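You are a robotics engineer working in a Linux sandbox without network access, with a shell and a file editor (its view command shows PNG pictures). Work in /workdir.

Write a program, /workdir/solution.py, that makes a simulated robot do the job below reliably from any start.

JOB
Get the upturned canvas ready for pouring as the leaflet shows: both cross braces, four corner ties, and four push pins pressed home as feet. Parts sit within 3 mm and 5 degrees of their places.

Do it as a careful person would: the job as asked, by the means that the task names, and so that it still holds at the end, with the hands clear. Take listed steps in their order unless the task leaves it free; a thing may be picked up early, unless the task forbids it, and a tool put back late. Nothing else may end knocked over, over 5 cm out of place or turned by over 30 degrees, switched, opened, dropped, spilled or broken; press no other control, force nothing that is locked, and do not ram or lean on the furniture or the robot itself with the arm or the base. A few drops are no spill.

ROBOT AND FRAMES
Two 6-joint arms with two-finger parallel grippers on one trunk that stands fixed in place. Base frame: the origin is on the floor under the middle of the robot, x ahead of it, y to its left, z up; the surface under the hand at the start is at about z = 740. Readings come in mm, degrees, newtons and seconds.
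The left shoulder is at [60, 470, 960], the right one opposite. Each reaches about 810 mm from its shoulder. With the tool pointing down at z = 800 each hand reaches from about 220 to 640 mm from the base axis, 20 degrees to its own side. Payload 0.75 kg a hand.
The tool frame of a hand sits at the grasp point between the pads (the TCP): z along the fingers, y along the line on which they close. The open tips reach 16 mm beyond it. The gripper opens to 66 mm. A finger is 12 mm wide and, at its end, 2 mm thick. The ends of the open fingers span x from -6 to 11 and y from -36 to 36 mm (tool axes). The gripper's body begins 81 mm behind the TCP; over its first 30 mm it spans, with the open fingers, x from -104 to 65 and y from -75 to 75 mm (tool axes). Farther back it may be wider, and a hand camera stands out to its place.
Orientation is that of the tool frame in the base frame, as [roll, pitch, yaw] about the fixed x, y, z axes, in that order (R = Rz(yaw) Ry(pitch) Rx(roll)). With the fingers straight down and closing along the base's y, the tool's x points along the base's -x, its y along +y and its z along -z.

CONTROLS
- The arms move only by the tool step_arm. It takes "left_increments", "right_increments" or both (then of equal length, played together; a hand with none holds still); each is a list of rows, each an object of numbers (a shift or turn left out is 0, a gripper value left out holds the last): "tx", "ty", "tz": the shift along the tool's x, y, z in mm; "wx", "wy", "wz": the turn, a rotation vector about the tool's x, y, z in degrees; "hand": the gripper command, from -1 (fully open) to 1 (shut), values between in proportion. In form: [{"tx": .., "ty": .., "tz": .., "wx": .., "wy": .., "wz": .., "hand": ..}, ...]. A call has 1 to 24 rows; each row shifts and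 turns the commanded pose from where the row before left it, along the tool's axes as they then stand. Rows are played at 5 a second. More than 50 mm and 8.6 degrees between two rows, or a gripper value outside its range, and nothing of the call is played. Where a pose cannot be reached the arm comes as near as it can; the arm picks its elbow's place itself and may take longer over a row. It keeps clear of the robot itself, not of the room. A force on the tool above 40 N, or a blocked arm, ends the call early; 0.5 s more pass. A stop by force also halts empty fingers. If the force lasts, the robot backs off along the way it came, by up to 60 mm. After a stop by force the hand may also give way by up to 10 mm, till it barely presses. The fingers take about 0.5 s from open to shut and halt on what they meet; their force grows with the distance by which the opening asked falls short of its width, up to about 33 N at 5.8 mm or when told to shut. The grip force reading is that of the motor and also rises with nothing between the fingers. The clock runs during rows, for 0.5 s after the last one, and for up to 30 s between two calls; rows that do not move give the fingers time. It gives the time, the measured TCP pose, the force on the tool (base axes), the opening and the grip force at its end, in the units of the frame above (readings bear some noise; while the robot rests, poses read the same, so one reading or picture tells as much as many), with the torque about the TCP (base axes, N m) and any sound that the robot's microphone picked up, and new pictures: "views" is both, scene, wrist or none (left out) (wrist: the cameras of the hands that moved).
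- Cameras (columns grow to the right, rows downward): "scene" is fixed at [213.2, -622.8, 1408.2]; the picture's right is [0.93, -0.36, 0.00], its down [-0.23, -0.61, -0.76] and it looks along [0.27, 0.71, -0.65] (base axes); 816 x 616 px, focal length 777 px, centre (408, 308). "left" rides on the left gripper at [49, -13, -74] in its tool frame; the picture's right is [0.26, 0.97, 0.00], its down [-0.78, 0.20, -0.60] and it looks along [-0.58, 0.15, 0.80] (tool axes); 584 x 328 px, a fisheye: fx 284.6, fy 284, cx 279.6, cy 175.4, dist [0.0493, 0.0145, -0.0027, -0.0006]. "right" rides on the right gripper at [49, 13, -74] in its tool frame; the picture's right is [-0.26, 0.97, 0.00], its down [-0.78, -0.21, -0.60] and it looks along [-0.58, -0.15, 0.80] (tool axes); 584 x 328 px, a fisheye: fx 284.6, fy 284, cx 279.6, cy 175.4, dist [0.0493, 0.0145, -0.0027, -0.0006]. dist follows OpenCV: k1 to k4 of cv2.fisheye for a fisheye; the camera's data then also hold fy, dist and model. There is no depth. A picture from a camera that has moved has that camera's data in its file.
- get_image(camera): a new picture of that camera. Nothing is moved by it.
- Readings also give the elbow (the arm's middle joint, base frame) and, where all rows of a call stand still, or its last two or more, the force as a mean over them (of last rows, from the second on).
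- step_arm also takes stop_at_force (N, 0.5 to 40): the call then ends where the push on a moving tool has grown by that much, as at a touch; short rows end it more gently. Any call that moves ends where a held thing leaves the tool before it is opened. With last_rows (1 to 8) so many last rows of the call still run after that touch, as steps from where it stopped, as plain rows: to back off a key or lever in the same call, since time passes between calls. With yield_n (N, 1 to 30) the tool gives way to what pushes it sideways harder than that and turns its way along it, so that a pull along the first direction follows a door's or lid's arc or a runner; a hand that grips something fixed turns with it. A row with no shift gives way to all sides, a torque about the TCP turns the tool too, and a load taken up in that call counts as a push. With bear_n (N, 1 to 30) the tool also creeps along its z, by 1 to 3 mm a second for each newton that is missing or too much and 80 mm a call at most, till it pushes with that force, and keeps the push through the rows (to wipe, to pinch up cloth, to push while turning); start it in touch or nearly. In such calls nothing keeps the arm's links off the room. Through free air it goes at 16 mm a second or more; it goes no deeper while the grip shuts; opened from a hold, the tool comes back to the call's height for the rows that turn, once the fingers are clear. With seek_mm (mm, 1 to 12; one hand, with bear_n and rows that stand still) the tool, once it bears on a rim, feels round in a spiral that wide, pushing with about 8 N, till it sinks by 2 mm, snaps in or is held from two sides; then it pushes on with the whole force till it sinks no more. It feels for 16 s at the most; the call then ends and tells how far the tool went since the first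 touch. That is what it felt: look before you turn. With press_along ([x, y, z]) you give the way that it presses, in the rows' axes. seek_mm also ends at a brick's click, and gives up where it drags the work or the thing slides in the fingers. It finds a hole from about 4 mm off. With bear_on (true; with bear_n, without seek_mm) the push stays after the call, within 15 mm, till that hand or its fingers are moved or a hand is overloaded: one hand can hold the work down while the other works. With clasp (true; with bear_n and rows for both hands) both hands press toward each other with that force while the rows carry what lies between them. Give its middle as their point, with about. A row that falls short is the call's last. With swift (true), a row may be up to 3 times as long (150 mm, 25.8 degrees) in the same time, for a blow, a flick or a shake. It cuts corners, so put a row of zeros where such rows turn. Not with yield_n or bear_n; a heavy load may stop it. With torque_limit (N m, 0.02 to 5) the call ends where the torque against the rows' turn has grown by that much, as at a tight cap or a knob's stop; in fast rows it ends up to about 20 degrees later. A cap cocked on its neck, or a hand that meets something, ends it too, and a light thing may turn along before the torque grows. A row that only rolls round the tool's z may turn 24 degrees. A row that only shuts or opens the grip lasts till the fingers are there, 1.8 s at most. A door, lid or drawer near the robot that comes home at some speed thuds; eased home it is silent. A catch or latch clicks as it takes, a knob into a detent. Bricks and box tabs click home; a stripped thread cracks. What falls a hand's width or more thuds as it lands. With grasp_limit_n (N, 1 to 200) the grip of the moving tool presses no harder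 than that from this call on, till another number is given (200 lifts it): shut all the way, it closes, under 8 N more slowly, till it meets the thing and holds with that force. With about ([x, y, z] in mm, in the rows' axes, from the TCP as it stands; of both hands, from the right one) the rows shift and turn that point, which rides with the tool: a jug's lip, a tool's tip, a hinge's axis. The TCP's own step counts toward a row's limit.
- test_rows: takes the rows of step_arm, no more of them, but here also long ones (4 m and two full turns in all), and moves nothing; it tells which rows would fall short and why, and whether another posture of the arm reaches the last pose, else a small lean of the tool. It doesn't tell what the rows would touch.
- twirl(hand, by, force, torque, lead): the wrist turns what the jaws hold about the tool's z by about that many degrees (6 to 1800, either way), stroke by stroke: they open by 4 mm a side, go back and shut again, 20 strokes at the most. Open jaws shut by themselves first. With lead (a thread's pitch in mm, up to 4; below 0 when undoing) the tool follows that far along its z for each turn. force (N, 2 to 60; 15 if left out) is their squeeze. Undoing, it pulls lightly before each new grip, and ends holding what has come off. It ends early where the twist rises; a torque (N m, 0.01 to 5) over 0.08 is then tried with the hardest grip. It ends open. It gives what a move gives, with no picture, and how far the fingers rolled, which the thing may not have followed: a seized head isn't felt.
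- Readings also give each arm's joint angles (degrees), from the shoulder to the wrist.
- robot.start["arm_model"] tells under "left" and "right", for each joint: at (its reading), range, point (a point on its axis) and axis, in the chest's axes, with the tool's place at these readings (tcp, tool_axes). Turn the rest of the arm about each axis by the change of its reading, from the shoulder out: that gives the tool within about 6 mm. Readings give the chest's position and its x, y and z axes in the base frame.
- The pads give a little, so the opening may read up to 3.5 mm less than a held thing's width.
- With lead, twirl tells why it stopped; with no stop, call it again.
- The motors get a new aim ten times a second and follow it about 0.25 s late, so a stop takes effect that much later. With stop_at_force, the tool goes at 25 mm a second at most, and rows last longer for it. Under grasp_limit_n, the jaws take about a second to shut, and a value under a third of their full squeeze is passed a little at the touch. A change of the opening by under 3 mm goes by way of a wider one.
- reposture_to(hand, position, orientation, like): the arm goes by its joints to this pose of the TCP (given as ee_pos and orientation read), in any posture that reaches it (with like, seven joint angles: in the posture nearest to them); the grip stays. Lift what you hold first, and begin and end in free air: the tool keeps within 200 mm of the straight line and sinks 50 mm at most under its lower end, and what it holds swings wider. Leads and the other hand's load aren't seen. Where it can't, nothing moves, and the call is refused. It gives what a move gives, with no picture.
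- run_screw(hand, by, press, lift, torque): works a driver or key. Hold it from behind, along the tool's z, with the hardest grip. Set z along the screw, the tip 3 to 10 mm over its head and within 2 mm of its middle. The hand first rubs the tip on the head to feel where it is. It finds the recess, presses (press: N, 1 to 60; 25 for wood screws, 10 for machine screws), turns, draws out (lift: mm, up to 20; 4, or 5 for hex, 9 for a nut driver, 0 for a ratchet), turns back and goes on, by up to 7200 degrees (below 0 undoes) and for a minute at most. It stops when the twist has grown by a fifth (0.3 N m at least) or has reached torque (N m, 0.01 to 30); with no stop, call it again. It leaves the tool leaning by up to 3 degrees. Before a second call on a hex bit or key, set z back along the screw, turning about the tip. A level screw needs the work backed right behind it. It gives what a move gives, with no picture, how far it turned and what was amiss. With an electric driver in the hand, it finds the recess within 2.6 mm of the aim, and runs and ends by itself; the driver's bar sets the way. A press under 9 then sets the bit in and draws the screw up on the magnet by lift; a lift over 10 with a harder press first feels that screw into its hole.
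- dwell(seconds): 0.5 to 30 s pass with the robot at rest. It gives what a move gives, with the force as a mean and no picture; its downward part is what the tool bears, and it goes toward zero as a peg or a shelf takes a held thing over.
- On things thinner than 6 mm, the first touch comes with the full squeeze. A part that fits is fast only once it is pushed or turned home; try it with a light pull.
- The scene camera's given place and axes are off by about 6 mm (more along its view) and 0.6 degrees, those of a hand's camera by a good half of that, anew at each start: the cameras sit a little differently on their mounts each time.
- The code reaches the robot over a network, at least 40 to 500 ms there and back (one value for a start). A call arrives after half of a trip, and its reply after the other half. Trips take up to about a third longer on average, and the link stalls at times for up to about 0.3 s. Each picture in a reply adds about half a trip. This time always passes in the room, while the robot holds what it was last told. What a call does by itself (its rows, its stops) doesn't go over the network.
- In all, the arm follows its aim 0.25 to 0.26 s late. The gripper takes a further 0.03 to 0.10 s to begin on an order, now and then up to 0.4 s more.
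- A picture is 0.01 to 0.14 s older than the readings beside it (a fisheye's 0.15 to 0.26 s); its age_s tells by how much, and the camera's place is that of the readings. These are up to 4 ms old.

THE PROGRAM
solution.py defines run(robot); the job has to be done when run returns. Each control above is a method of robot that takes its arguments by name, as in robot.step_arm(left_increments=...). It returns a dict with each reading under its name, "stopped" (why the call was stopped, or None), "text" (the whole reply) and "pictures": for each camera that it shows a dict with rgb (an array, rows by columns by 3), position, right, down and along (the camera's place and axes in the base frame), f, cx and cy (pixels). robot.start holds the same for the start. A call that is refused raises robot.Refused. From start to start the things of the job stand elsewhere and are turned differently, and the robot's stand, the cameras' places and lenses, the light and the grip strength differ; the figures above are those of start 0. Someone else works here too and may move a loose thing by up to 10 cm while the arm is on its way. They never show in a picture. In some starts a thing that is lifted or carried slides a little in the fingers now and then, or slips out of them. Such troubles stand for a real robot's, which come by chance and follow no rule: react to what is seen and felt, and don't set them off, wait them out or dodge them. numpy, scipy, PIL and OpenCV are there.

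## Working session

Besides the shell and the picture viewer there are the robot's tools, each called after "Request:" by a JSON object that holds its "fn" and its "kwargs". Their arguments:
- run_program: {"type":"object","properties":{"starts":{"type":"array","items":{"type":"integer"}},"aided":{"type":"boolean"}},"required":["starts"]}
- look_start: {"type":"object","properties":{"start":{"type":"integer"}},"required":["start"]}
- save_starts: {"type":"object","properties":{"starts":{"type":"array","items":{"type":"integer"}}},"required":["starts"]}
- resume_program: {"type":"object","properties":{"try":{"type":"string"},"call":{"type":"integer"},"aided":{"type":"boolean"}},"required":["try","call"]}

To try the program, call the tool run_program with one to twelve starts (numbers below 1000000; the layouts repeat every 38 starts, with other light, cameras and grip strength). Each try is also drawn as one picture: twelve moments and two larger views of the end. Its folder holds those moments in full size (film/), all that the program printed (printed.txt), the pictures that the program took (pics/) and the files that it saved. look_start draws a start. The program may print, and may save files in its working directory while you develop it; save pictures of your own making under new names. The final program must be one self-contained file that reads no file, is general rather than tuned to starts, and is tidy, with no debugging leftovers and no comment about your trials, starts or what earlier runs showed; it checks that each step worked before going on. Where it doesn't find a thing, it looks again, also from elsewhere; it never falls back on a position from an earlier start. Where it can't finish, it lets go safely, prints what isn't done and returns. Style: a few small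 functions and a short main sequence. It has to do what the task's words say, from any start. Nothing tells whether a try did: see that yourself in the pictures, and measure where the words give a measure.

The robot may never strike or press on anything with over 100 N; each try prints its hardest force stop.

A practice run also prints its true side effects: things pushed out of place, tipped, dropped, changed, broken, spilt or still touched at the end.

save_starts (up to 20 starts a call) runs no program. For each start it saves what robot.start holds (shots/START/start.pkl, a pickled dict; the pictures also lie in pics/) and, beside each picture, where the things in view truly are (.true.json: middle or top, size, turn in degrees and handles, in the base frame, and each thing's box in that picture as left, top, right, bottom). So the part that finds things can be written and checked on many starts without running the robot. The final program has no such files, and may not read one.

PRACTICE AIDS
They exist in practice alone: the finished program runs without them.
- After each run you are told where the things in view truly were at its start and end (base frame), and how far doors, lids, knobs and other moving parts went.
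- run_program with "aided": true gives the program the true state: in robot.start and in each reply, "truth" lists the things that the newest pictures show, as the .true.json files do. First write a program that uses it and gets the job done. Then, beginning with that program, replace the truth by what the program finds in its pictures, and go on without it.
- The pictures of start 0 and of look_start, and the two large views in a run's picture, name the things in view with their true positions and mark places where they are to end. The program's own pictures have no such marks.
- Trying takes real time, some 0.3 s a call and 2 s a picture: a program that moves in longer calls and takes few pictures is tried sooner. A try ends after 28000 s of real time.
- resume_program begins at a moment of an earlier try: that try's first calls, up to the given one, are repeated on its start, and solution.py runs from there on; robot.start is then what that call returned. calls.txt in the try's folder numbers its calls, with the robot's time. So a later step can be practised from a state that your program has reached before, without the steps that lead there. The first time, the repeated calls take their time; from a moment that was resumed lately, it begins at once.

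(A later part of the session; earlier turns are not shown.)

```bash
cd /workdir && cat build.sh && wc -l src/* && cat src/h_plan.py
```

```text
#!/bin/sh
# usage: build.sh dev/eN.py   (experiment)
cd /workdir && cat src/[a-y]_*.py dev/log.py "$@" > solution.py && python3 -m py_compile solution.py && wc -l solution.py
  107 src/a_geo.py
  224 src/b_view.py
   92 src/c_parts.py
  184 src/d_arm.py
  143 src/e_bench.py
   70 src/f_cal.py
  195 src/g_survey.py
  204 src/h_plan.py
  383 src/i_act.py
  106 src/j_main.py
 1708 total
# ---------------------------------------------------------------- choosing arm and grip

TIP = shift(-PAD_X, 0, -TIP_Z)  # the tool, from the middle of the fingers' ends
PIN_RADIUS = 8.5


@dataclass(eq=False)
class Grip:
    """The tool in the frame of a part, and the part's width between the fingers."""
    tool: np.ndarray
    width: float
    cost: float = 0.
    can_fit: bool = True


@dataclass
class Hold:
    """The tool and the part, as a grip puts them at some place, and how far the fingers may open there."""
    cost: float
    grip: Grip
    tool: np.ndarray
    part: np.ndarray
    opening: float


@dataclass
class Move:
    cost: float
    arm: Arm
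    part: Part
    take: Hold
    put: Hold
    final: bool
    held: np.ndarray = None  # the part's pose in the tool
    view: View = None  # the last picture of it


def bar_grips(kind):
    """Grips across a bar: where along it, and how the hand leans. The first places show the camera both ends."""
    places = {4: 0, 20: 1, -14: 1.5} if kind == 'tie' else {46: 0, 57: 1, 27: 1, -27: 3, -46: 4}
    return [Grip(frame(rot('y', lean) @ DOWN, (-along, 0, 2 - HALF_SIZE[kind][2] + 4.5 * abs(rot('y', lean)[0, 2]))) @ TIP,
                 BAR_WIDTH, cost + ((lean - 8) / 25) ** 2)
            for along, cost in places.items() for lean in range(-32, 49, 8)]


def pin_grip(lean):
    """A grip with the hand leaning from the pin's axis by this much; above 0 the camera is on the head's side.

    Up to 40 degrees the pads lie on both flanges. Beyond that they lie in the waist, which bears a push better.
    """
    size = abs(lean)
    past_axis = min(size / 9, 6.3 - 4.5 * abs(rot('y', lean)[0, 0]))
    along = np.interp(size, (0, 40, 45, 50, 90, 130, 140), (-12, -10.8, -7.2, -6.4, 0, 6.5, 9))
    cost = np.interp(size, (0, 35, 40, 45, 50, 65, 90, 105, 140), (1, 2.5, 3.5, 2.5, 0, 1.5, 0, .5, 3)) + 4 * (-55 < lean < 0)
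    return Grip(frame(rot('y', lean) @ DOWN, (-np.sign(lean) * past_axis, 0, along)) @ TIP, 18, cost, size < 55)


def end_grip(turn):
    """A grip on a pin's end faces, just short of its needle, for one whose sides can't be reached."""
    return Grip(frame(rot('y', 90) @ rot('z', turn), (-2, 0, 0)) @ TIP, 29, 8, False)


GRIPS = {kind: bar_grips(kind) for kind in OUTLINES}
GRIPS['pin'] = [pin_grip(way * lean) for lean in (4, 20, 35, 40, 45, 50, 65, 78, 90, 105, 120, 135) for way in (1, -1)]
GRIPS['pin'] += [end_grip(90), end_grip(-90)]
ON_HEAD = [Grip(frame(rot('y', lean) @ DOWN, PIN_HEAD) @ shift(np.clip(lean / 3, -4.5, 4.5)) @ TIP, 0, abs(lean) / 8)
           for lean in (-36, -24, -12, 0, 12, 24)]  # shut fingertips on a pin's head


def crowding(bench, tool, width):
    """What the things round a pose cost, how far the hand must stay above it, and how far it may open."""
    choices = []
    for slack, cost in ((15, 0), (8, 1), (4, 3)):
        opening = width + slack
        hand = hand_points(opening)
        fingers, body = apply(tool, hand[hand[:, 2] > -30]), apply(tool, hand[hand[:, 2] <= -30])
        lift = max(0, 1.3 - bench.headroom(fingers, 0), 3 - bench.headroom(body, 2))
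        tight = [bench.headroom(fingers, 2) / 3, bench.headroom(fingers, 6) / 3, bench.headroom(body, 6) / 8 - 1,
                 bench.headroom(body, 14) / 12 - 1]
        cost += lift * 1.5 - np.clip(tight, -1, 0) @ [4, 1, 3, 1]
        choices.append((cost if lift < 5 else np.inf, lift, opening))
        if cost < 1:
            break
    return min(choices)


def holds(bench, kind, pose, options, rolls=range(0, 360, 15), skews=(0,)):
    """For each arm and grip among the options, the best way to hold a part in this pose, where there is one."""
    best = {}
    for skew, roll, (arm, grip) in itertools.product(skews, rolls if kind == 'pin' else (0, 180), options):
        turned, limit = pose @ frame(rot('z', roll)), best[arm, grip].cost if (arm, grip) in best else np.inf
        tool = frame(rot('z', skew) @ turned[:3, :3], turned[:3, 3]) @ grip.tool
        if tool[2, 2] > -.55 or abs(tool[2, 1]) > .55:
            continue
        cost = strain(arm, tool, grip.width + 15) + grip.cost / 2 + 12 * tool[2, 1] ** 2 + abs(skew) / 4
        cost += sum(5 * np.exp(-(norm(untwist(inv(tool) @ failed.tool)) / 18) ** 2) + .7 * (failed.grip is grip)
                    for failed in bench.failed_holds)
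        if cost < limit:
            extra, lift, opening = crowding(bench, tool, grip.width + abs(skew) // 4)
            if cost + extra < limit:
                best[arm, grip] = Hold(cost + extra, grip, shift(z=lift) @ tool, turned, opening)
    return best


def ways_to_take(bench, part, options):
    """The holds on a loose part. An awkward pin may be taken askew, as it turns when the fingers shut."""
    if part.kind != 'pin':
        return holds(bench, part.kind, part.pose, options)
    for good_enough, step, skews in ((7, 15, (0,)), (19, 10, (0, -14, 14)), (0, 3, (0, -8, 8, -14, 14, -20, 20, -26, 26))):
        ways = holds(bench, 'pin', unrolled(part.pose), options, range(0, 360, step), skews)
        if least_cost(ways.values()) < good_enough:
            break
    return ways


def hemmed_in(bench, part):
    """Whether a part lies so close behind the canvas that fitted pins would be in the way to it."""
    x, y, _ = apply(inv(bench.canvas), part.pose[:3, 3])
    return 0 < x < CANVAS_HALF + 90 and abs(y) < CANVAS_HALF + 70


def propped(bench, part):
    """Whether a pin leans on the near side of the canvas, where a nudge would send it rolling off the table."""
    x, y, _ = apply(inv(bench.canvas), part.pose[:3, 3])
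    return part.kind == 'pin' and abs(part.pose[2, 2]) > .4 and -27 < x + CANVAS_HALF < 0 and abs(y) < CANVAS_HALF + 10


def least_cost(choices):
    return min((choice.cost for choice in choices), default=np.inf)


def resting_places(bench, kind):
    """Free places where a part may be laid down for another grip, each with a cost: on the canvas, board or table."""
    spots = [(0, spot) for spot in lattice((105, 245), 35).reshape(-1, 3) + BOARD_HALF[2] * UP]
    if kind == 'pin':
        if len(bench.fitted) >= 6:
            yield from ((1, bench.canvas @ pin_pose((-86, 0, PIN_RADIUS), azimuth, 90)) for azimuth in range(150, 211, 10))
        spots += [(3, np.array([x, y, -BOARD_HALF[2]])) for x in (120, 150) for y in (300, 335, 370)]
        places = [(cost, pin_pose(apply(bench.board, spot + PIN_RADIUS * UP), azimuth, 90))
                  for cost, spot in spots for azimuth in range(90, 271, 20)]
    else:
        half = HALF_SIZE[kind][2]
        if kind == 'tie':
            yield from ((8, bench.canvas @ flat(0, 0, half, yaw)) for yaw in (-55, -45, -35, 35, 45, 55))
        places = [(cost, bench.board @ flat(*spot + half * UP, yaw)) for cost, spot in spots for yaw in range(0, 180, 20)]
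        places += [(cost, bench.board @ flat(-BOARD_HALF[0] - gap, y, half - BOARD_HALF[2], 90))
                   for cost, gap in ((2, 27), (5, 33)) for y in range(-150, 151, 25)]
    for cost, pose in places:
        under = cells(box_skin(pose, np.add(HALF_SIZE[kind], 5), 8))
        ground = pose[2, 3] - min(HALF_SIZE[kind])
        if bench.heights[0][under].min() > ground - 2 and bench.heights[6][under].max() < ground + 2:
            yield cost + (bench.heights[14][under].max() > ground + 2), pose


def moves_between(part, takes, puts, extra, final):
    return [Move(takes[arm, grip].cost + put.cost + extra, arm, part, takes[arm, grip], put, final)
            for (arm, grip), put in puts.items() if (arm, grip) in takes]


def cheapest(options, count):
    return [key for arm in {arm for arm, _ in options}
            for key in sorted((key for key in options if key[0] is arm), key=lambda key: options[key].cost)[:count]]


def detours(bench, kind, takes, fits, breadth):
    """Moves to places from where a part can be fitted, by so many of the best grips."""
    bench.redraw()
    useful, moves = {key for ways in takes.values() for key in cheapest(ways, breadth)}, []
    for cost, pose in resting_places(bench, kind):
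        onward = holds(bench, kind, pose, cheapest(fits, breadth), (0, 180))
        if onward:
            cost += 6 + min(hold.cost + fits[key].cost for key, hold in onward.items())
            puts = holds(bench, kind, pose, useful, (-20, 0, 20, 160, 180, 200))
            moves += [move for part in takes for move in moves_between(part, takes[part], puts, cost, False)]
    return moves


def moves_toward(bench, slot, parts, due=True):
    """Moves of these parts straight into a slot that is due, and if none is easy, to places that allow a better grip."""
    takes, moves, options = {}, [], list(itertools.product(bench.arms, GRIPS[slot.kind]))
    for part in parts:
        bench.redraw(but=part)
        takes[part] = ways_to_take(bench, part, options)
        fits = holds(bench, slot.kind, bench.canvas @ slot.pose, [(arm, grip) for arm, grip in options if grip.can_fit])
        if due:
            moves += moves_between(part, takes[part], fits, 0, True)
    for breadth, good_enough in ((8, 7), (40, 18)):
        if any(takes.values()) and least_cost(moves) > good_enough:
            moves += detours(bench, slot.kind, takes, fits, breadth)
    bench.redraw()
    return moves


def plan(bench, slot):
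    """The next move toward filling a slot. A propped pin is first laid somewhere safe."""
    parts = [part for part in bench.loose if part.kind == slot.kind]
    moves = (moves_toward(bench, PIN_SLOTS[0], [part for part in bench.loose if propped(bench, part)], due=False)
             or moves_toward(bench, slot, [part for part in parts if hemmed_in(bench, part)])
             or moves_toward(bench, slot, parts))
    if not moves:
        raise Trouble(f'no {slot.kind} can be ' + ('reached' if parts else 'found'))
    return min(moves, key=lambda move: move.cost)
```

```bash
cd /workdir && cat src/i_act.py src/j_main.py
```

```text
# ---------------------------------------------------------------- looking closely

def upright_spread(pose, level, height, yaw, tilt):
    """A spread given in the base's axes, along and about the axes of a pose."""
    up = abs(pose[2, :3]) ** 2
    return np.r_[level + (height - level) * up, tilt + (yaw - tilt) * up]


def fit_part(views, part, spread):
    """A part's pose in some pictures. If the expected pose leads to a poor fit, others round it are tried."""
    fit = fit_pin if part.kind == 'pin' else functools.partial(fit_bar, part.kind)
    fits = [fit(views, part.pose, spread, reaches) for reaches in ((5, 3, 2, 2), (14, 10, 7, 5, 3, 2, 2))]
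    if max(fit.share for fit in fits) < (.7 if part.kind == 'pin' else .85):
        fits += [fit(views, part.pose @ twist(way * jump), np.multiply(spread, 2), (20, 14, 10, 7, 5, 3, 2, 2))
                 for jump in np.diag([8, 6, 6, 1, 8, 6]) for way in (-1, 1)]
    return max(fits, key=lambda fit: fit.matched * fit.share)


def convincing(fit):
    return fit.matched > 25 and fit.share > .5


def viewpoints(bench, point, count, distance, axis=np.zeros(3)):
    """An arm and its poses that look down on a point from well apart, across an axis."""
    choices = []
    for arm in bench.arms:
        poses = [aimed(bench, arm, point, *attitude, distance)
                 for attitude in itertools.product((0, 20, 40), (-20, 20), range(-150, 151, 50))]
        sights = np.array([(pose @ arm.mount)[:3, 3] - point for pose in poses])
        costs = np.array([strain(arm, pose) + abs(angle(sight, UP) - 25) / 12 + (norm(sight) - distance) / 20
                          + angle(-sight, (pose @ arm.mount)[:3, :3] @ CLEAR_SIGHT) / 6 for pose, sight in zip(poses, sights)])
        chosen, total, bearings = [], 2. * arm.parked, unit(sights) - np.outer(unit(sights) @ axis, axis)
        for _ in range(count):
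            best = np.argmin(costs)
            chosen, total = chosen + [poses[best]], total + costs[best]
            costs = costs + 8 * np.exp(-norm(bearings - bearings[best]) / .5)
        choices.append((total, arm, chosen))
    total, arm, poses = min(choices, key=lambda choice: choice[0])
    dbg('viewpoints', arm.name, total)
    if total == np.inf:
        raise Trouble('a part lies out of reach')
    return arm, poses


def study_pin(bench, part):
    """Look at a pin from several sides, till it is clear how it lies and where its needle is."""
    centre, views = part.pose[:3, 3], []
    arm, poses = viewpoints(bench, centre, 5, 125)
    for pose in poses:
        arm.grip = -1.
        travel(bench, arm, pose, rest=1)
        views.append(past_canvas(bench, arm.look(), centre))
        if len(views) > 1:
            fit, certainty = solve_pin(views, centre)
            note(study=fit.pose, views=len(views), certainty=certainty)  # DBG
            if fit.share < .3:
                raise Trouble('a pin is no longer where it was seen')
            if certainty > .22 and fit.share > .7:
                break
    part.pose, part.studied = shift(z=max(0, TABLE + PIN_RADIUS - fit.pose[2, 3])) @ unrolled(fit.pose), True


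def sight(bench, arm, part):
    """Refine the pose of a loose part from where the hand is. Gives how far it was off."""
    view = past_canvas(bench, arm.look(), part.pose[:3, 3])
    spread = upright_spread(part.pose, 4, 1, 12, 3) if part.kind == 'pin' else upright_spread(part.pose, 4, 1.5, 5, 4)
    fit = fit_part([view], part, spread)
    dbg('sight', part.kind, fit.matched, fit.share, untwist(inv(part.pose) @ fit.pose))
    note(fit=fit.pose, kind=part.kind)  # DBG
    if not convincing(fit):
        raise Trouble(f'the {part.kind} is no longer where it was seen')
    moved = norm(box_corners(*part.box()) - box_corners(fit.pose, HALF_SIZE[part.kind])).max()
    part.pose = fit.pose
    return moved


def sight_held(move):
    """See anew how the part sits in the fingers."""
    arm, part, photo = move.arm, move.part, move.arm.photo()
    view, part.pose = photo.past_fingers(arm.pose, arm.opening), arm.pose @ move.held
    fit = fit_part([photo], part, (3, 2, 3, 1, 8, 1)) if part.kind == 'pin' else fit_part([view], part, (2, .7, 2, 1, 3, 1))
    dbg('held', arm.opening, fit.matched, fit.share, untwist(inv(part.pose) @ fit.pose))
    note(fit=fit.pose, kind=part.kind)  # DBG
    if arm.opening < 7 or not convincing(fit):
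        raise Trouble(f'the {part.kind} has slipped')
    part.pose, move.held, move.view = fit.pose, inv(arm.pose) @ fit.pose, view


def sight_canvas(bench, view, parts, doubt=1.):
    """Refine the pose of the canvas, if enough of it is in view."""
    level = flat(*bench.canvas[:2, 3], FRAME_TOP, yaw_of(bench.canvas)) if doubt >= 1 else bench.canvas
    fit = fit_canvas(past_parts(view, parts + bench.fitted_parts()), level, doubt * np.array([3, 3, 1, .15, .15, 2]))
    dbg('canvas', fit.matched, fit.share, untwist(inv(bench.canvas) @ fit.pose))
    note(fit=fit.pose, kind='canvas')  # DBG
    if convincing(fit):
        bench.canvas = fit.pose
    elif fit.seen > 50 or doubt >= 1:
        raise Trouble('the canvas is no longer where it was seen')


def inspect(bench, slots):
    """Look at filled slots from two sides. Gives how far each part is off its place, along and about its axes."""
    centre, views, errors = np.mean([slot.pose[:3, 3] for slot in slots], 0), [], {}
    arm, poses = viewpoints(bench, apply(bench.canvas, centre), 2, 120 + .7 * HALF_SIZE[slots[-1].kind][0],
                            (bench.canvas @ slots[0].pose)[:3, 0])
    for pose in poses:
        arm.grip = -1.
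        travel(bench, arm, pose, rest=1)
        views.append(arm.look())
        sight_canvas(bench, views[-1], [])
        views[-1].camera = inv(bench.canvas) @ views[-1].camera
    for slot in slots:
        covers = [other for other in bench.fitted if other.pose[2, 3] > slot.pose[2, 3]]
        fit = fit_part([past_parts(view, covers) for view in views], slot, (3, 3, 3, 4 if slot.kind == 'pin' else .2, 4, 3))
        errors[slot] = untwist(inv(slot.pose) @ fit.pose) if convincing(fit) else np.full(6, np.inf)
        note(fit=bench.canvas @ fit.pose, kind=slot.kind)  # DBG
        dbg('CHECK' if slot is slots[-1] else 'recheck', slot.kind, fit.matched, fit.share, untwist(inv(slot.pose) @ fit.pose), near_truth(bench, Part(slot.kind, bench.canvas @ slot.pose)))
    return errors


def in_place(kind, error):
    """Whether a part with this error is home. A brace that lies flush can't be off lengthwise."""
    if kind == 'pin':
        return norm(error[:2]) < 2.6 and error[2] < 2.2 and norm(error[3:5]) < 5.3
    return (abs(error) < ((3, 3, 2.5, 5, 3, 4) if kind == 'tie' else (20, 2.5, 2, 5, 1.6, 3))).all()


def locate_canvas(bench):
    """Look for the canvas from high up, from one side after another."""
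    for attitude, arm in itertools.product(CALIBRATION_VIEWS, sorted(bench.arms, key=lambda arm: arm.parked)):
        pose = aimed(bench, arm, bench.canvas[:3, 3], *attitude[:3], 250)
        if strain(arm, pose) < np.inf:
            travel(bench, arm, pose, rest=1)
            fit = search_canvas(arm.look(), bench.canvas, bench.fitted)
            if fit:
                bench.canvas = flat(*fit.pose[:2, 3], FRAME_TOP, yaw_of(fit.pose))
                return
    raise Trouble('the canvas cannot be found')


# ---------------------------------------------------------------- handling parts

ENTRY = {'lower brace': 10., 'upper brace': 10., 'tie': 8., 'pin': 9.}  # how far above its place a part first touches
HOLE_STIFFNESS = 2.7  # N per mm that a pin goes in


def reach_for(bench, move):
    """Bring the open fingers round a part. Gives False if it lies so that the move must be planned anew."""
    arm, part = move.arm, move.part
    part.pose, grip = move.take.part, inv(move.take.part) @ move.take.tool
    arm.grip = -.5
    travel(bench, arm, shift(z=35) @ move.take.tool, rest=1)
    if sight(bench, arm, part) > 6:
        return False
    arm.grip = 1 - 2 * move.take.opening / WIDE
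    above = shift(z=max(box_corners(*part.box())[:, 2].max() - (part.pose @ grip @ inv(TIP))[2, 3] + 3, 14))
    arm.move(above @ part.pose @ grip, 8)
    arm.settle(above @ part.pose @ grip, level=1.8, height=3, turn=1.5, tries=8)
    if sight(bench, arm, part) > 4:
        return False
    arm.glide(part.pose @ grip, level=1.2, pace=5, tries=10)
    miss = arm.miss(part.pose @ grip, FINGERTIP)
    dbg('at', miss, arm.force)
    if norm(miss[:3]) > 4:
        raise Trouble(f'the fingers did not get round the {part.kind}')
    if arm.force[2] > 5:
        arm.move(shift(z=1 + max(miss[2], 0)) @ arm.pose, 4)
        dbg('eased', arm.miss(part.pose @ grip, FINGERTIP), arm.force)
    return True


def in_holder(bench, kind, pose):
    return kind == 'pin' and pose[2, 2] > .9 and abs(apply(inv(bench.canvas), pose[:3, 3])[:2]).max() > CANVAS_HALF


def draw_out(arm):
    """Ease a pin out of the holder by a steady pull, too light to lift the board. Gives whether it came out."""
    start, waits = arm.pose, 0
    for _ in range(60):
        miss = arm.miss(start, FINGERTIP)
        dbg('draw', miss, arm.force, arm.opening)
        if miss[2] < -14 or waits == 16:
            break
        if arm.force[2] > -7.5:
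            arm.press(FINGERTIP, -2, [*.8 * miss[:2], 0, 0])
        if arm.force[2] < -6.5:
            arm.wait(30)
            waits += 1
    return arm.force[2] > -7.5 and miss[2] < -10


def pick(bench, move):
    """Shut the fingers, which centres the part between them and turns it parallel to them, and lift it."""
    arm, held, grip = move.arm, inv(move.arm.pose) @ move.part.pose, move.take.grip
    turn = np.degrees(np.cross(held[:3, :3] @ grip.tool[:3, 1], (0, 1, 0)))
    move.held = twist([held[0, 3], 0, held[2, 3], *turn]) @ frame(held[:3, :3])
    arm.fingers(0)
    dbg('shut', arm.opening, grip.width)
    if not -10 < arm.opening - grip.width < (4 if grip.can_fit else 11):
        let_go(arm, move.take.opening + 4)
        raise Trouble(f'the fingers missed the {move.part.kind}')
    bench.redraw(but=move.part)
    lifted = shift(z=30) @ arm.pose
    if in_holder(bench, move.part.kind, move.part.pose) and not draw_out(arm):
        let_go(arm, move.take.opening)
        raise Trouble('a pin is stuck in the holder')
    arm.move(lifted, 8, rest=1)
    sight_held(move)


def carry(bench, move, goal):
    load = box_skin(move.held, np.add(HALF_SIZE[move.part.kind], 4), 10)
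    travel(bench, move.arm, goal @ inv(move.held), load, rest=1)


def let_go(arm, opening, rise=30):
    arm.ease()
    arm.fingers(opening)
    arm.move(shift(z=rise) @ arm.pose, 6, rest=1)


def lay_down(bench, move, put):
    """Set the part on a place, with the hand as planned there however the part has turned in the fingers."""
    arm, place = move.arm, frame(put.tool[:3, :3], put.part[:3, 3])
    carry(bench, move, shift(z=20) @ place @ frame(move.held[:3, :3]))
    with contextlib.suppress(Trouble):
        sight_held(move)
    goal = place @ shift(*-move.held[:3, 3])
    arm.settle(shift(z=14) @ goal, level=2.5, height=6, turn=1.5, tries=6)
    arm.glide(goal, move.held[:3, 3], level=2.5, pace=5, tries=10)
    move.part.pose = frame(put.part[:3, :3], [*(arm.pose @ move.held)[:2, 3], put.part[2, 3]])
    let_go(arm, min(put.opening, put.grip.width + 9))


def put_back(bench, move):
    """Give up a move, and avoid its grip from now on. A pin from the holder is laid on a free place instead."""
    bench.failed_holds.append(move.take)
    move.part.studied, puts = False, []
    if not move.arm.loaded:
        return
    if in_holder(bench, move.part.kind, move.take.part):
        options = [(move.arm, Grip(inv(move.held), move.take.grip.width))]
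        puts = [put for _, pose in resting_places(bench, 'pin') for put in holds(bench, 'pin', pose, options, (0, 180)).values()]
    lay_down(bench, move, min(puts, key=lambda put: put.cost, default=move.take))


def outlook(bench, view, camera, point):
    """How much of the frame round a point would be in view from another camera pose, on its worse side."""
    view, marks = copy.copy(view), apply(bench.canvas, CANVAS_MARKS[:, :3])
    view.camera = camera
    weights = view.sees(marks) * unit(camera[:3, 3] - marks)[:, 2] ** 2 / (1 + (norm(marks - point) / 120) ** 2)
    return (weights @ CANVAS_MARKS[:, 3:5] ** 2).min()


def stand_off(bench, move, place):
    """Carry the part to where the camera shows its slot, turned as suits the way it is held. Gives that turned slot."""
    arm, grip = move.arm, Grip(inv(move.held), move.take.grip.width)
    put = move.put = holds(bench, move.part.kind, bench.canvas @ place, [(arm, grip)]).get((arm, grip))
    if put is None:
        raise Trouble(f'the {move.part.kind} sits badly in the fingers')
    view = past_parts(move.view, [move.part])

    def cost(offset):
        sees = outlook(bench, view, offset @ put.tool @ arm.mount, put.part[:3, 3])
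        return strain(arm, offset @ put.tool) + norm(offset[:2, 3]) / 20 + 150 / (sees + 5)

    offset = min((shift(x, y, 46) for x, y, _ in lattice((90, 90), 30).reshape(-1, 3)), key=cost)
    dbg('stand', offset[:2, 3], outlook(bench, view, offset @ put.tool @ arm.mount, put.part[:3, 3]), outlook(bench, view, shift(z=46) @ put.tool @ arm.mount, put.part[:3, 3]))
    carry(bench, move, offset @ put.part)
    place = inv(bench.canvas) @ put.part
    sight_held(move)
    sight_canvas(bench, move.view, [move.part])
    return place


def line_up(bench, move, place):
    """Bring the held part to just above its slot, as the camera sees both. Gives False if it shifts in the fingers."""
    arm, part, held = move.arm, move.part, move.held
    for k in range(5):
        above = bench.canvas @ shift(z=ENTRY[part.kind] + 5) @ place @ inv(move.held)
        point = apply(move.held, NEEDLE_TIP * (part.kind == 'pin'))
        miss, lean = arm.miss(above, point), angle(above[2, :3], arm.pose[2, :3])
        dbg('lined', miss, untwist(above @ inv(arm.pose))[3:5])
        if k and norm(miss[:2]) < 2 and abs(miss[2]) < 4 and abs(miss[3]) < 1 and lean < 1.5:
            arm.glide(above, point, level=.9, tries=4)
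            return True
        if k == 0:
            arm.follow([arm.joints(shift(z=z) @ above) for z in (max(-miss[2], 14), 14)], 15)
        if k == 0 or norm(miss[:2]) > 3 or miss[2] > 4 or lean > 1.2:
            arm.settle(shift(z=11) @ above, point, level=1.5, height=5, turn=.7, yaw=.6, tries=12)
        arm.glide(above, point, level=1.3, pace=4, tries=9)
        sight_held(move)
        sight_canvas(bench, move.view, [part], .3)
        if part.kind == 'pin':
            if norm(apply(move.held, PIN_HEAD) - apply(held, PIN_HEAD)) > 1.2:
                return False
            move.held = held
    return False


def seat_bar(arm, held, goal):
    """Lower a bar and press it down. Gives False if it is held up on the way."""
    point, home = held[:3, 3], goal @ inv(held)
    arm.glide(shift(z=-1.5) @ home, point, level=9, gain=.5, tries=12)
    dbg('down', untwist(inv(goal) @ arm.pose @ held), arm.force)
    if arm.force[2] / 3 - arm.miss(home, point)[2] > 5:
        return False
    arm.press(FINGERTIP, np.clip(10 - arm.force[2], 0, 7))
    return True


def press_pin(arm, held, goal):
    """Press a pin straight in, ever harder, till it snaps home. Gives False if it misses its hole.

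    The hole gives like a spring, which bare wood doesn't. A pin that has gone in is left there whatever happens,
    as pulling at it would lift the canvas.
    """
    point, home, least, arm.snapped = apply(held, NEEDLE_TIP), goal @ inv(held), np.inf, False
    arm.glide(shift(z=ENTRY['pin'] - 1) @ home, point, level=9, pace=1.2, gain=.5, tries=5)
    with contextlib.suppress(Trouble):
        for _ in range(20):
            miss, force = arm.miss(home, point), arm.force[2]
            dbg('press', miss, untwist(home @ inv(arm.pose))[3:5], arm.force)
            if arm.snapped or force > 22 or miss[2] > (1.5 if arm.loaded else 4):
                break
            excess = force - HOLE_STIFFNESS * miss[2]
            least = min(least, excess)
            if arm.loaded and (miss[2] < -7.3 and excess > least + 4.5 or miss[2] > -4.5 and force < 5):
                return False
            arm.press(point, 2, [*.8 * miss[:2], -.8, 0])
        arm.press(point, 1.5)
    dbg('press', arm.miss(home, point), untwist(home @ inv(arm.pose))[3:5], arm.force)
    return True


def press_head(bench, slot):
    """Press home a pin that stands proud, with the shut fingertips on its head."""
    ways = holds(bench, 'pin', bench.canvas @ slot.pose, list(itertools.product(bench.arms, ON_HEAD)))
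    if not ways:
        raise Trouble('the head of a pin cannot be reached')
    arm, grip = min(ways, key=lambda key: ways[key].cost)
    place, arm.grip = inv(bench.canvas) @ ways[arm, grip].part, -1.
    travel(bench, arm, shift(z=45) @ ways[arm, grip].tool, rest=1)
    sight_canvas(bench, arm.look(), [], .9)
    arm.grip, above = 1., shift(z=12) @ bench.canvas @ place @ grip.tool
    arm.move(shift(z=12) @ above, 8)
    arm.settle(shift(z=12) @ above, level=1.5, height=5, tries=8)
    arm.glide(above, pace=4, tries=9)
    press_pin(arm, inv(grip.tool), bench.canvas @ place)
    let_go(arm, 0)


def firmly_held(move):
    """Whether a part will bear being fitted. A pin must be held by both flanges, or be wedged aslant in its waist."""
    lean = angle(move.held[:3, 2], -UP)
    dbg('firm', move.arm.opening, lean)
    return move.part.kind != 'pin' or move.arm.opening > 15.9 or move.arm.opening < 13.8 and 42 < lean < 57


def install(bench, move, slot):
    """Fit the held part. If it doesn't go in, it is tried a little nearer or farther, which the camera judges worst."""
    arm, part = move.arm, move.part
    seat, offsets = press_pin if part.kind == 'pin' else seat_bar, [0, -2, 2, -3.5, 3.5]
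    for _ in range(len(offsets)):
        place = stand_off(bench, move, slot.pose) @ shift(offsets[0])
        if not firmly_held(move):
            raise Trouble(f'the {part.kind} sits badly in the fingers')
        if line_up(bench, move, place):
            if seat(arm, move.held, bench.canvas @ place):
                break
            offsets.pop(0)
            dbg('MISSED')
            arm.ease()
            arm.move(shift(z=15) @ arm.pose, 5)
    else:
        raise Trouble(f'the {part.kind} would not go in')
    bench.loose.remove(part)
    bench.fitted.append(slot)
    bench.unchecked = slot
    bench.redraw()
    let_go(arm, move.put.opening)


# ---------------------------------------------------------------- the job

CORNERS = [frame(rot('z', turn)) for turn in (0, 270, 90, 180)]  # the far ones first
BRACE_SLOTS = [Part('lower brace', flat(0, 0, -5, 90)), Part('upper brace', flat(0, 0, -5, 0))]
TIE_SLOTS = [Part('tie', corner @ flat((HOLE + PEG) / 2, (HOLE + PEG) / 2, 4.5, -45)) for corner in CORNERS]
PIN_SLOTS = [Part('pin', corner @ shift(HOLE, HOLE, 14.5)) for corner in CORNERS]
SLOTS = BRACE_SLOTS + TIE_SLOTS + PIN_SLOTS  # in the canvas's frame, in the leaflet's order
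MOST_STEPS, MOST_TROUBLES = 150, 14


def advance(bench, slot):
    """Make one move toward filling a slot. If it goes wrong, the part is put back."""
    move = plan(bench, slot)
    dbg('PLAN', move.part.kind, move.arm.name, move.final, move.cost, move.part.pose[:3, 3], move.put.part[:3, 3], angle(move.take.tool[:3, 2], -UP), angle(move.put.tool[:3, 2], -UP))
    if move.part.kind == 'pin' and not move.part.studied:
        return study_pin(bench, move.part)
    try:
        if reach_for(bench, move):
            pick(bench, move)
            if not move.final:
                lay_down(bench, move, move.put)
            elif firmly_held(move):
                install(bench, move, slot)
            else:
                put_back(bench, move)
    except Trouble:
        put_back(bench, move)
        raise


def withdraw(bench):
    """Let go and lift the hands clear."""
    bench.redraw()
    for arm in bench.arms:
        if arm.grip > -1:
            let_go(arm, arm.opening + 8 * (arm.grip == 1), max(5, FRAME_TOP + 90 - arm.pose[2, 3]))
            arm.grip = -1.


def find_everything(bench):
    withdraw(bench)
    if bench.leaflet is None:
        views = calibrate(bench)
        find_fixtures(bench, views)
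        survey(bench, views)
    else:
        locate_canvas(bench)
        survey(bench)


def confirm(bench):
    """Check the part that was fitted last, and the tie beside a pin. One that is not home counts as loose again."""
    last = bench.unchecked
    slots = [slot for slot in bench.fitted if 0 < norm(slot.pose[:3, 3] - last.pose[:3, 3]) < 50] + [last]
    errors = inspect(bench, slots)
    for _ in range(2):
        if last.kind == 'pin' and errors[last][2] > 1.8 and in_place('pin', errors[last] / [1.2, 1.2, 5, 2, 2, 1]):
            press_head(bench, last)
            errors = inspect(bench, slots)
    faulty = [slot for slot in slots if not in_place(slot.kind, errors[slot])]
    bench.fitted, bench.unchecked = [slot for slot in bench.fitted if slot not in faulty], None
    if faulty:
        raise Trouble(f'the {faulty[0].kind} is not in its place')


def open_slots(bench):
    return [slot for slot in SLOTS if slot not in bench.fitted or slot is bench.unchecked]


def work(bench):
    for _ in range(MOST_STEPS):
        if not open_slots(bench) or len(bench.troubles) == MOST_TROUBLES:
            return
        ckpt(f'{len(bench.fitted)}_{LOG.n}', bench)  # DBG
        try:
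            if not bench.surveyed:
                find_everything(bench)
            elif bench.unchecked:
                confirm(bench)
            else:
                advance(bench, open_slots(bench)[0])
        except Trouble as trouble:
            dbg('TROUBLE', trouble)
            bench.troubles.append(str(trouble))
            bench.surveyed = False


def finish(bench):
    with contextlib.suppress(Trouble):
        withdraw(bench)
        for arm in bench.arms:
            park(bench, arm)
    if open_slots(bench):
        print('Not fitted:', ', '.join(slot.kind for slot in open_slots(bench)))
        print('What went wrong:', '; '.join(dict.fromkeys(bench.troubles)))
    else:
        print('Both braces, four ties and four pins are in place.')


def run(robot):
    robot = Log(robot)  # DBG
    bench = Bench(robot)
    work(bench)
    finish(bench)
```

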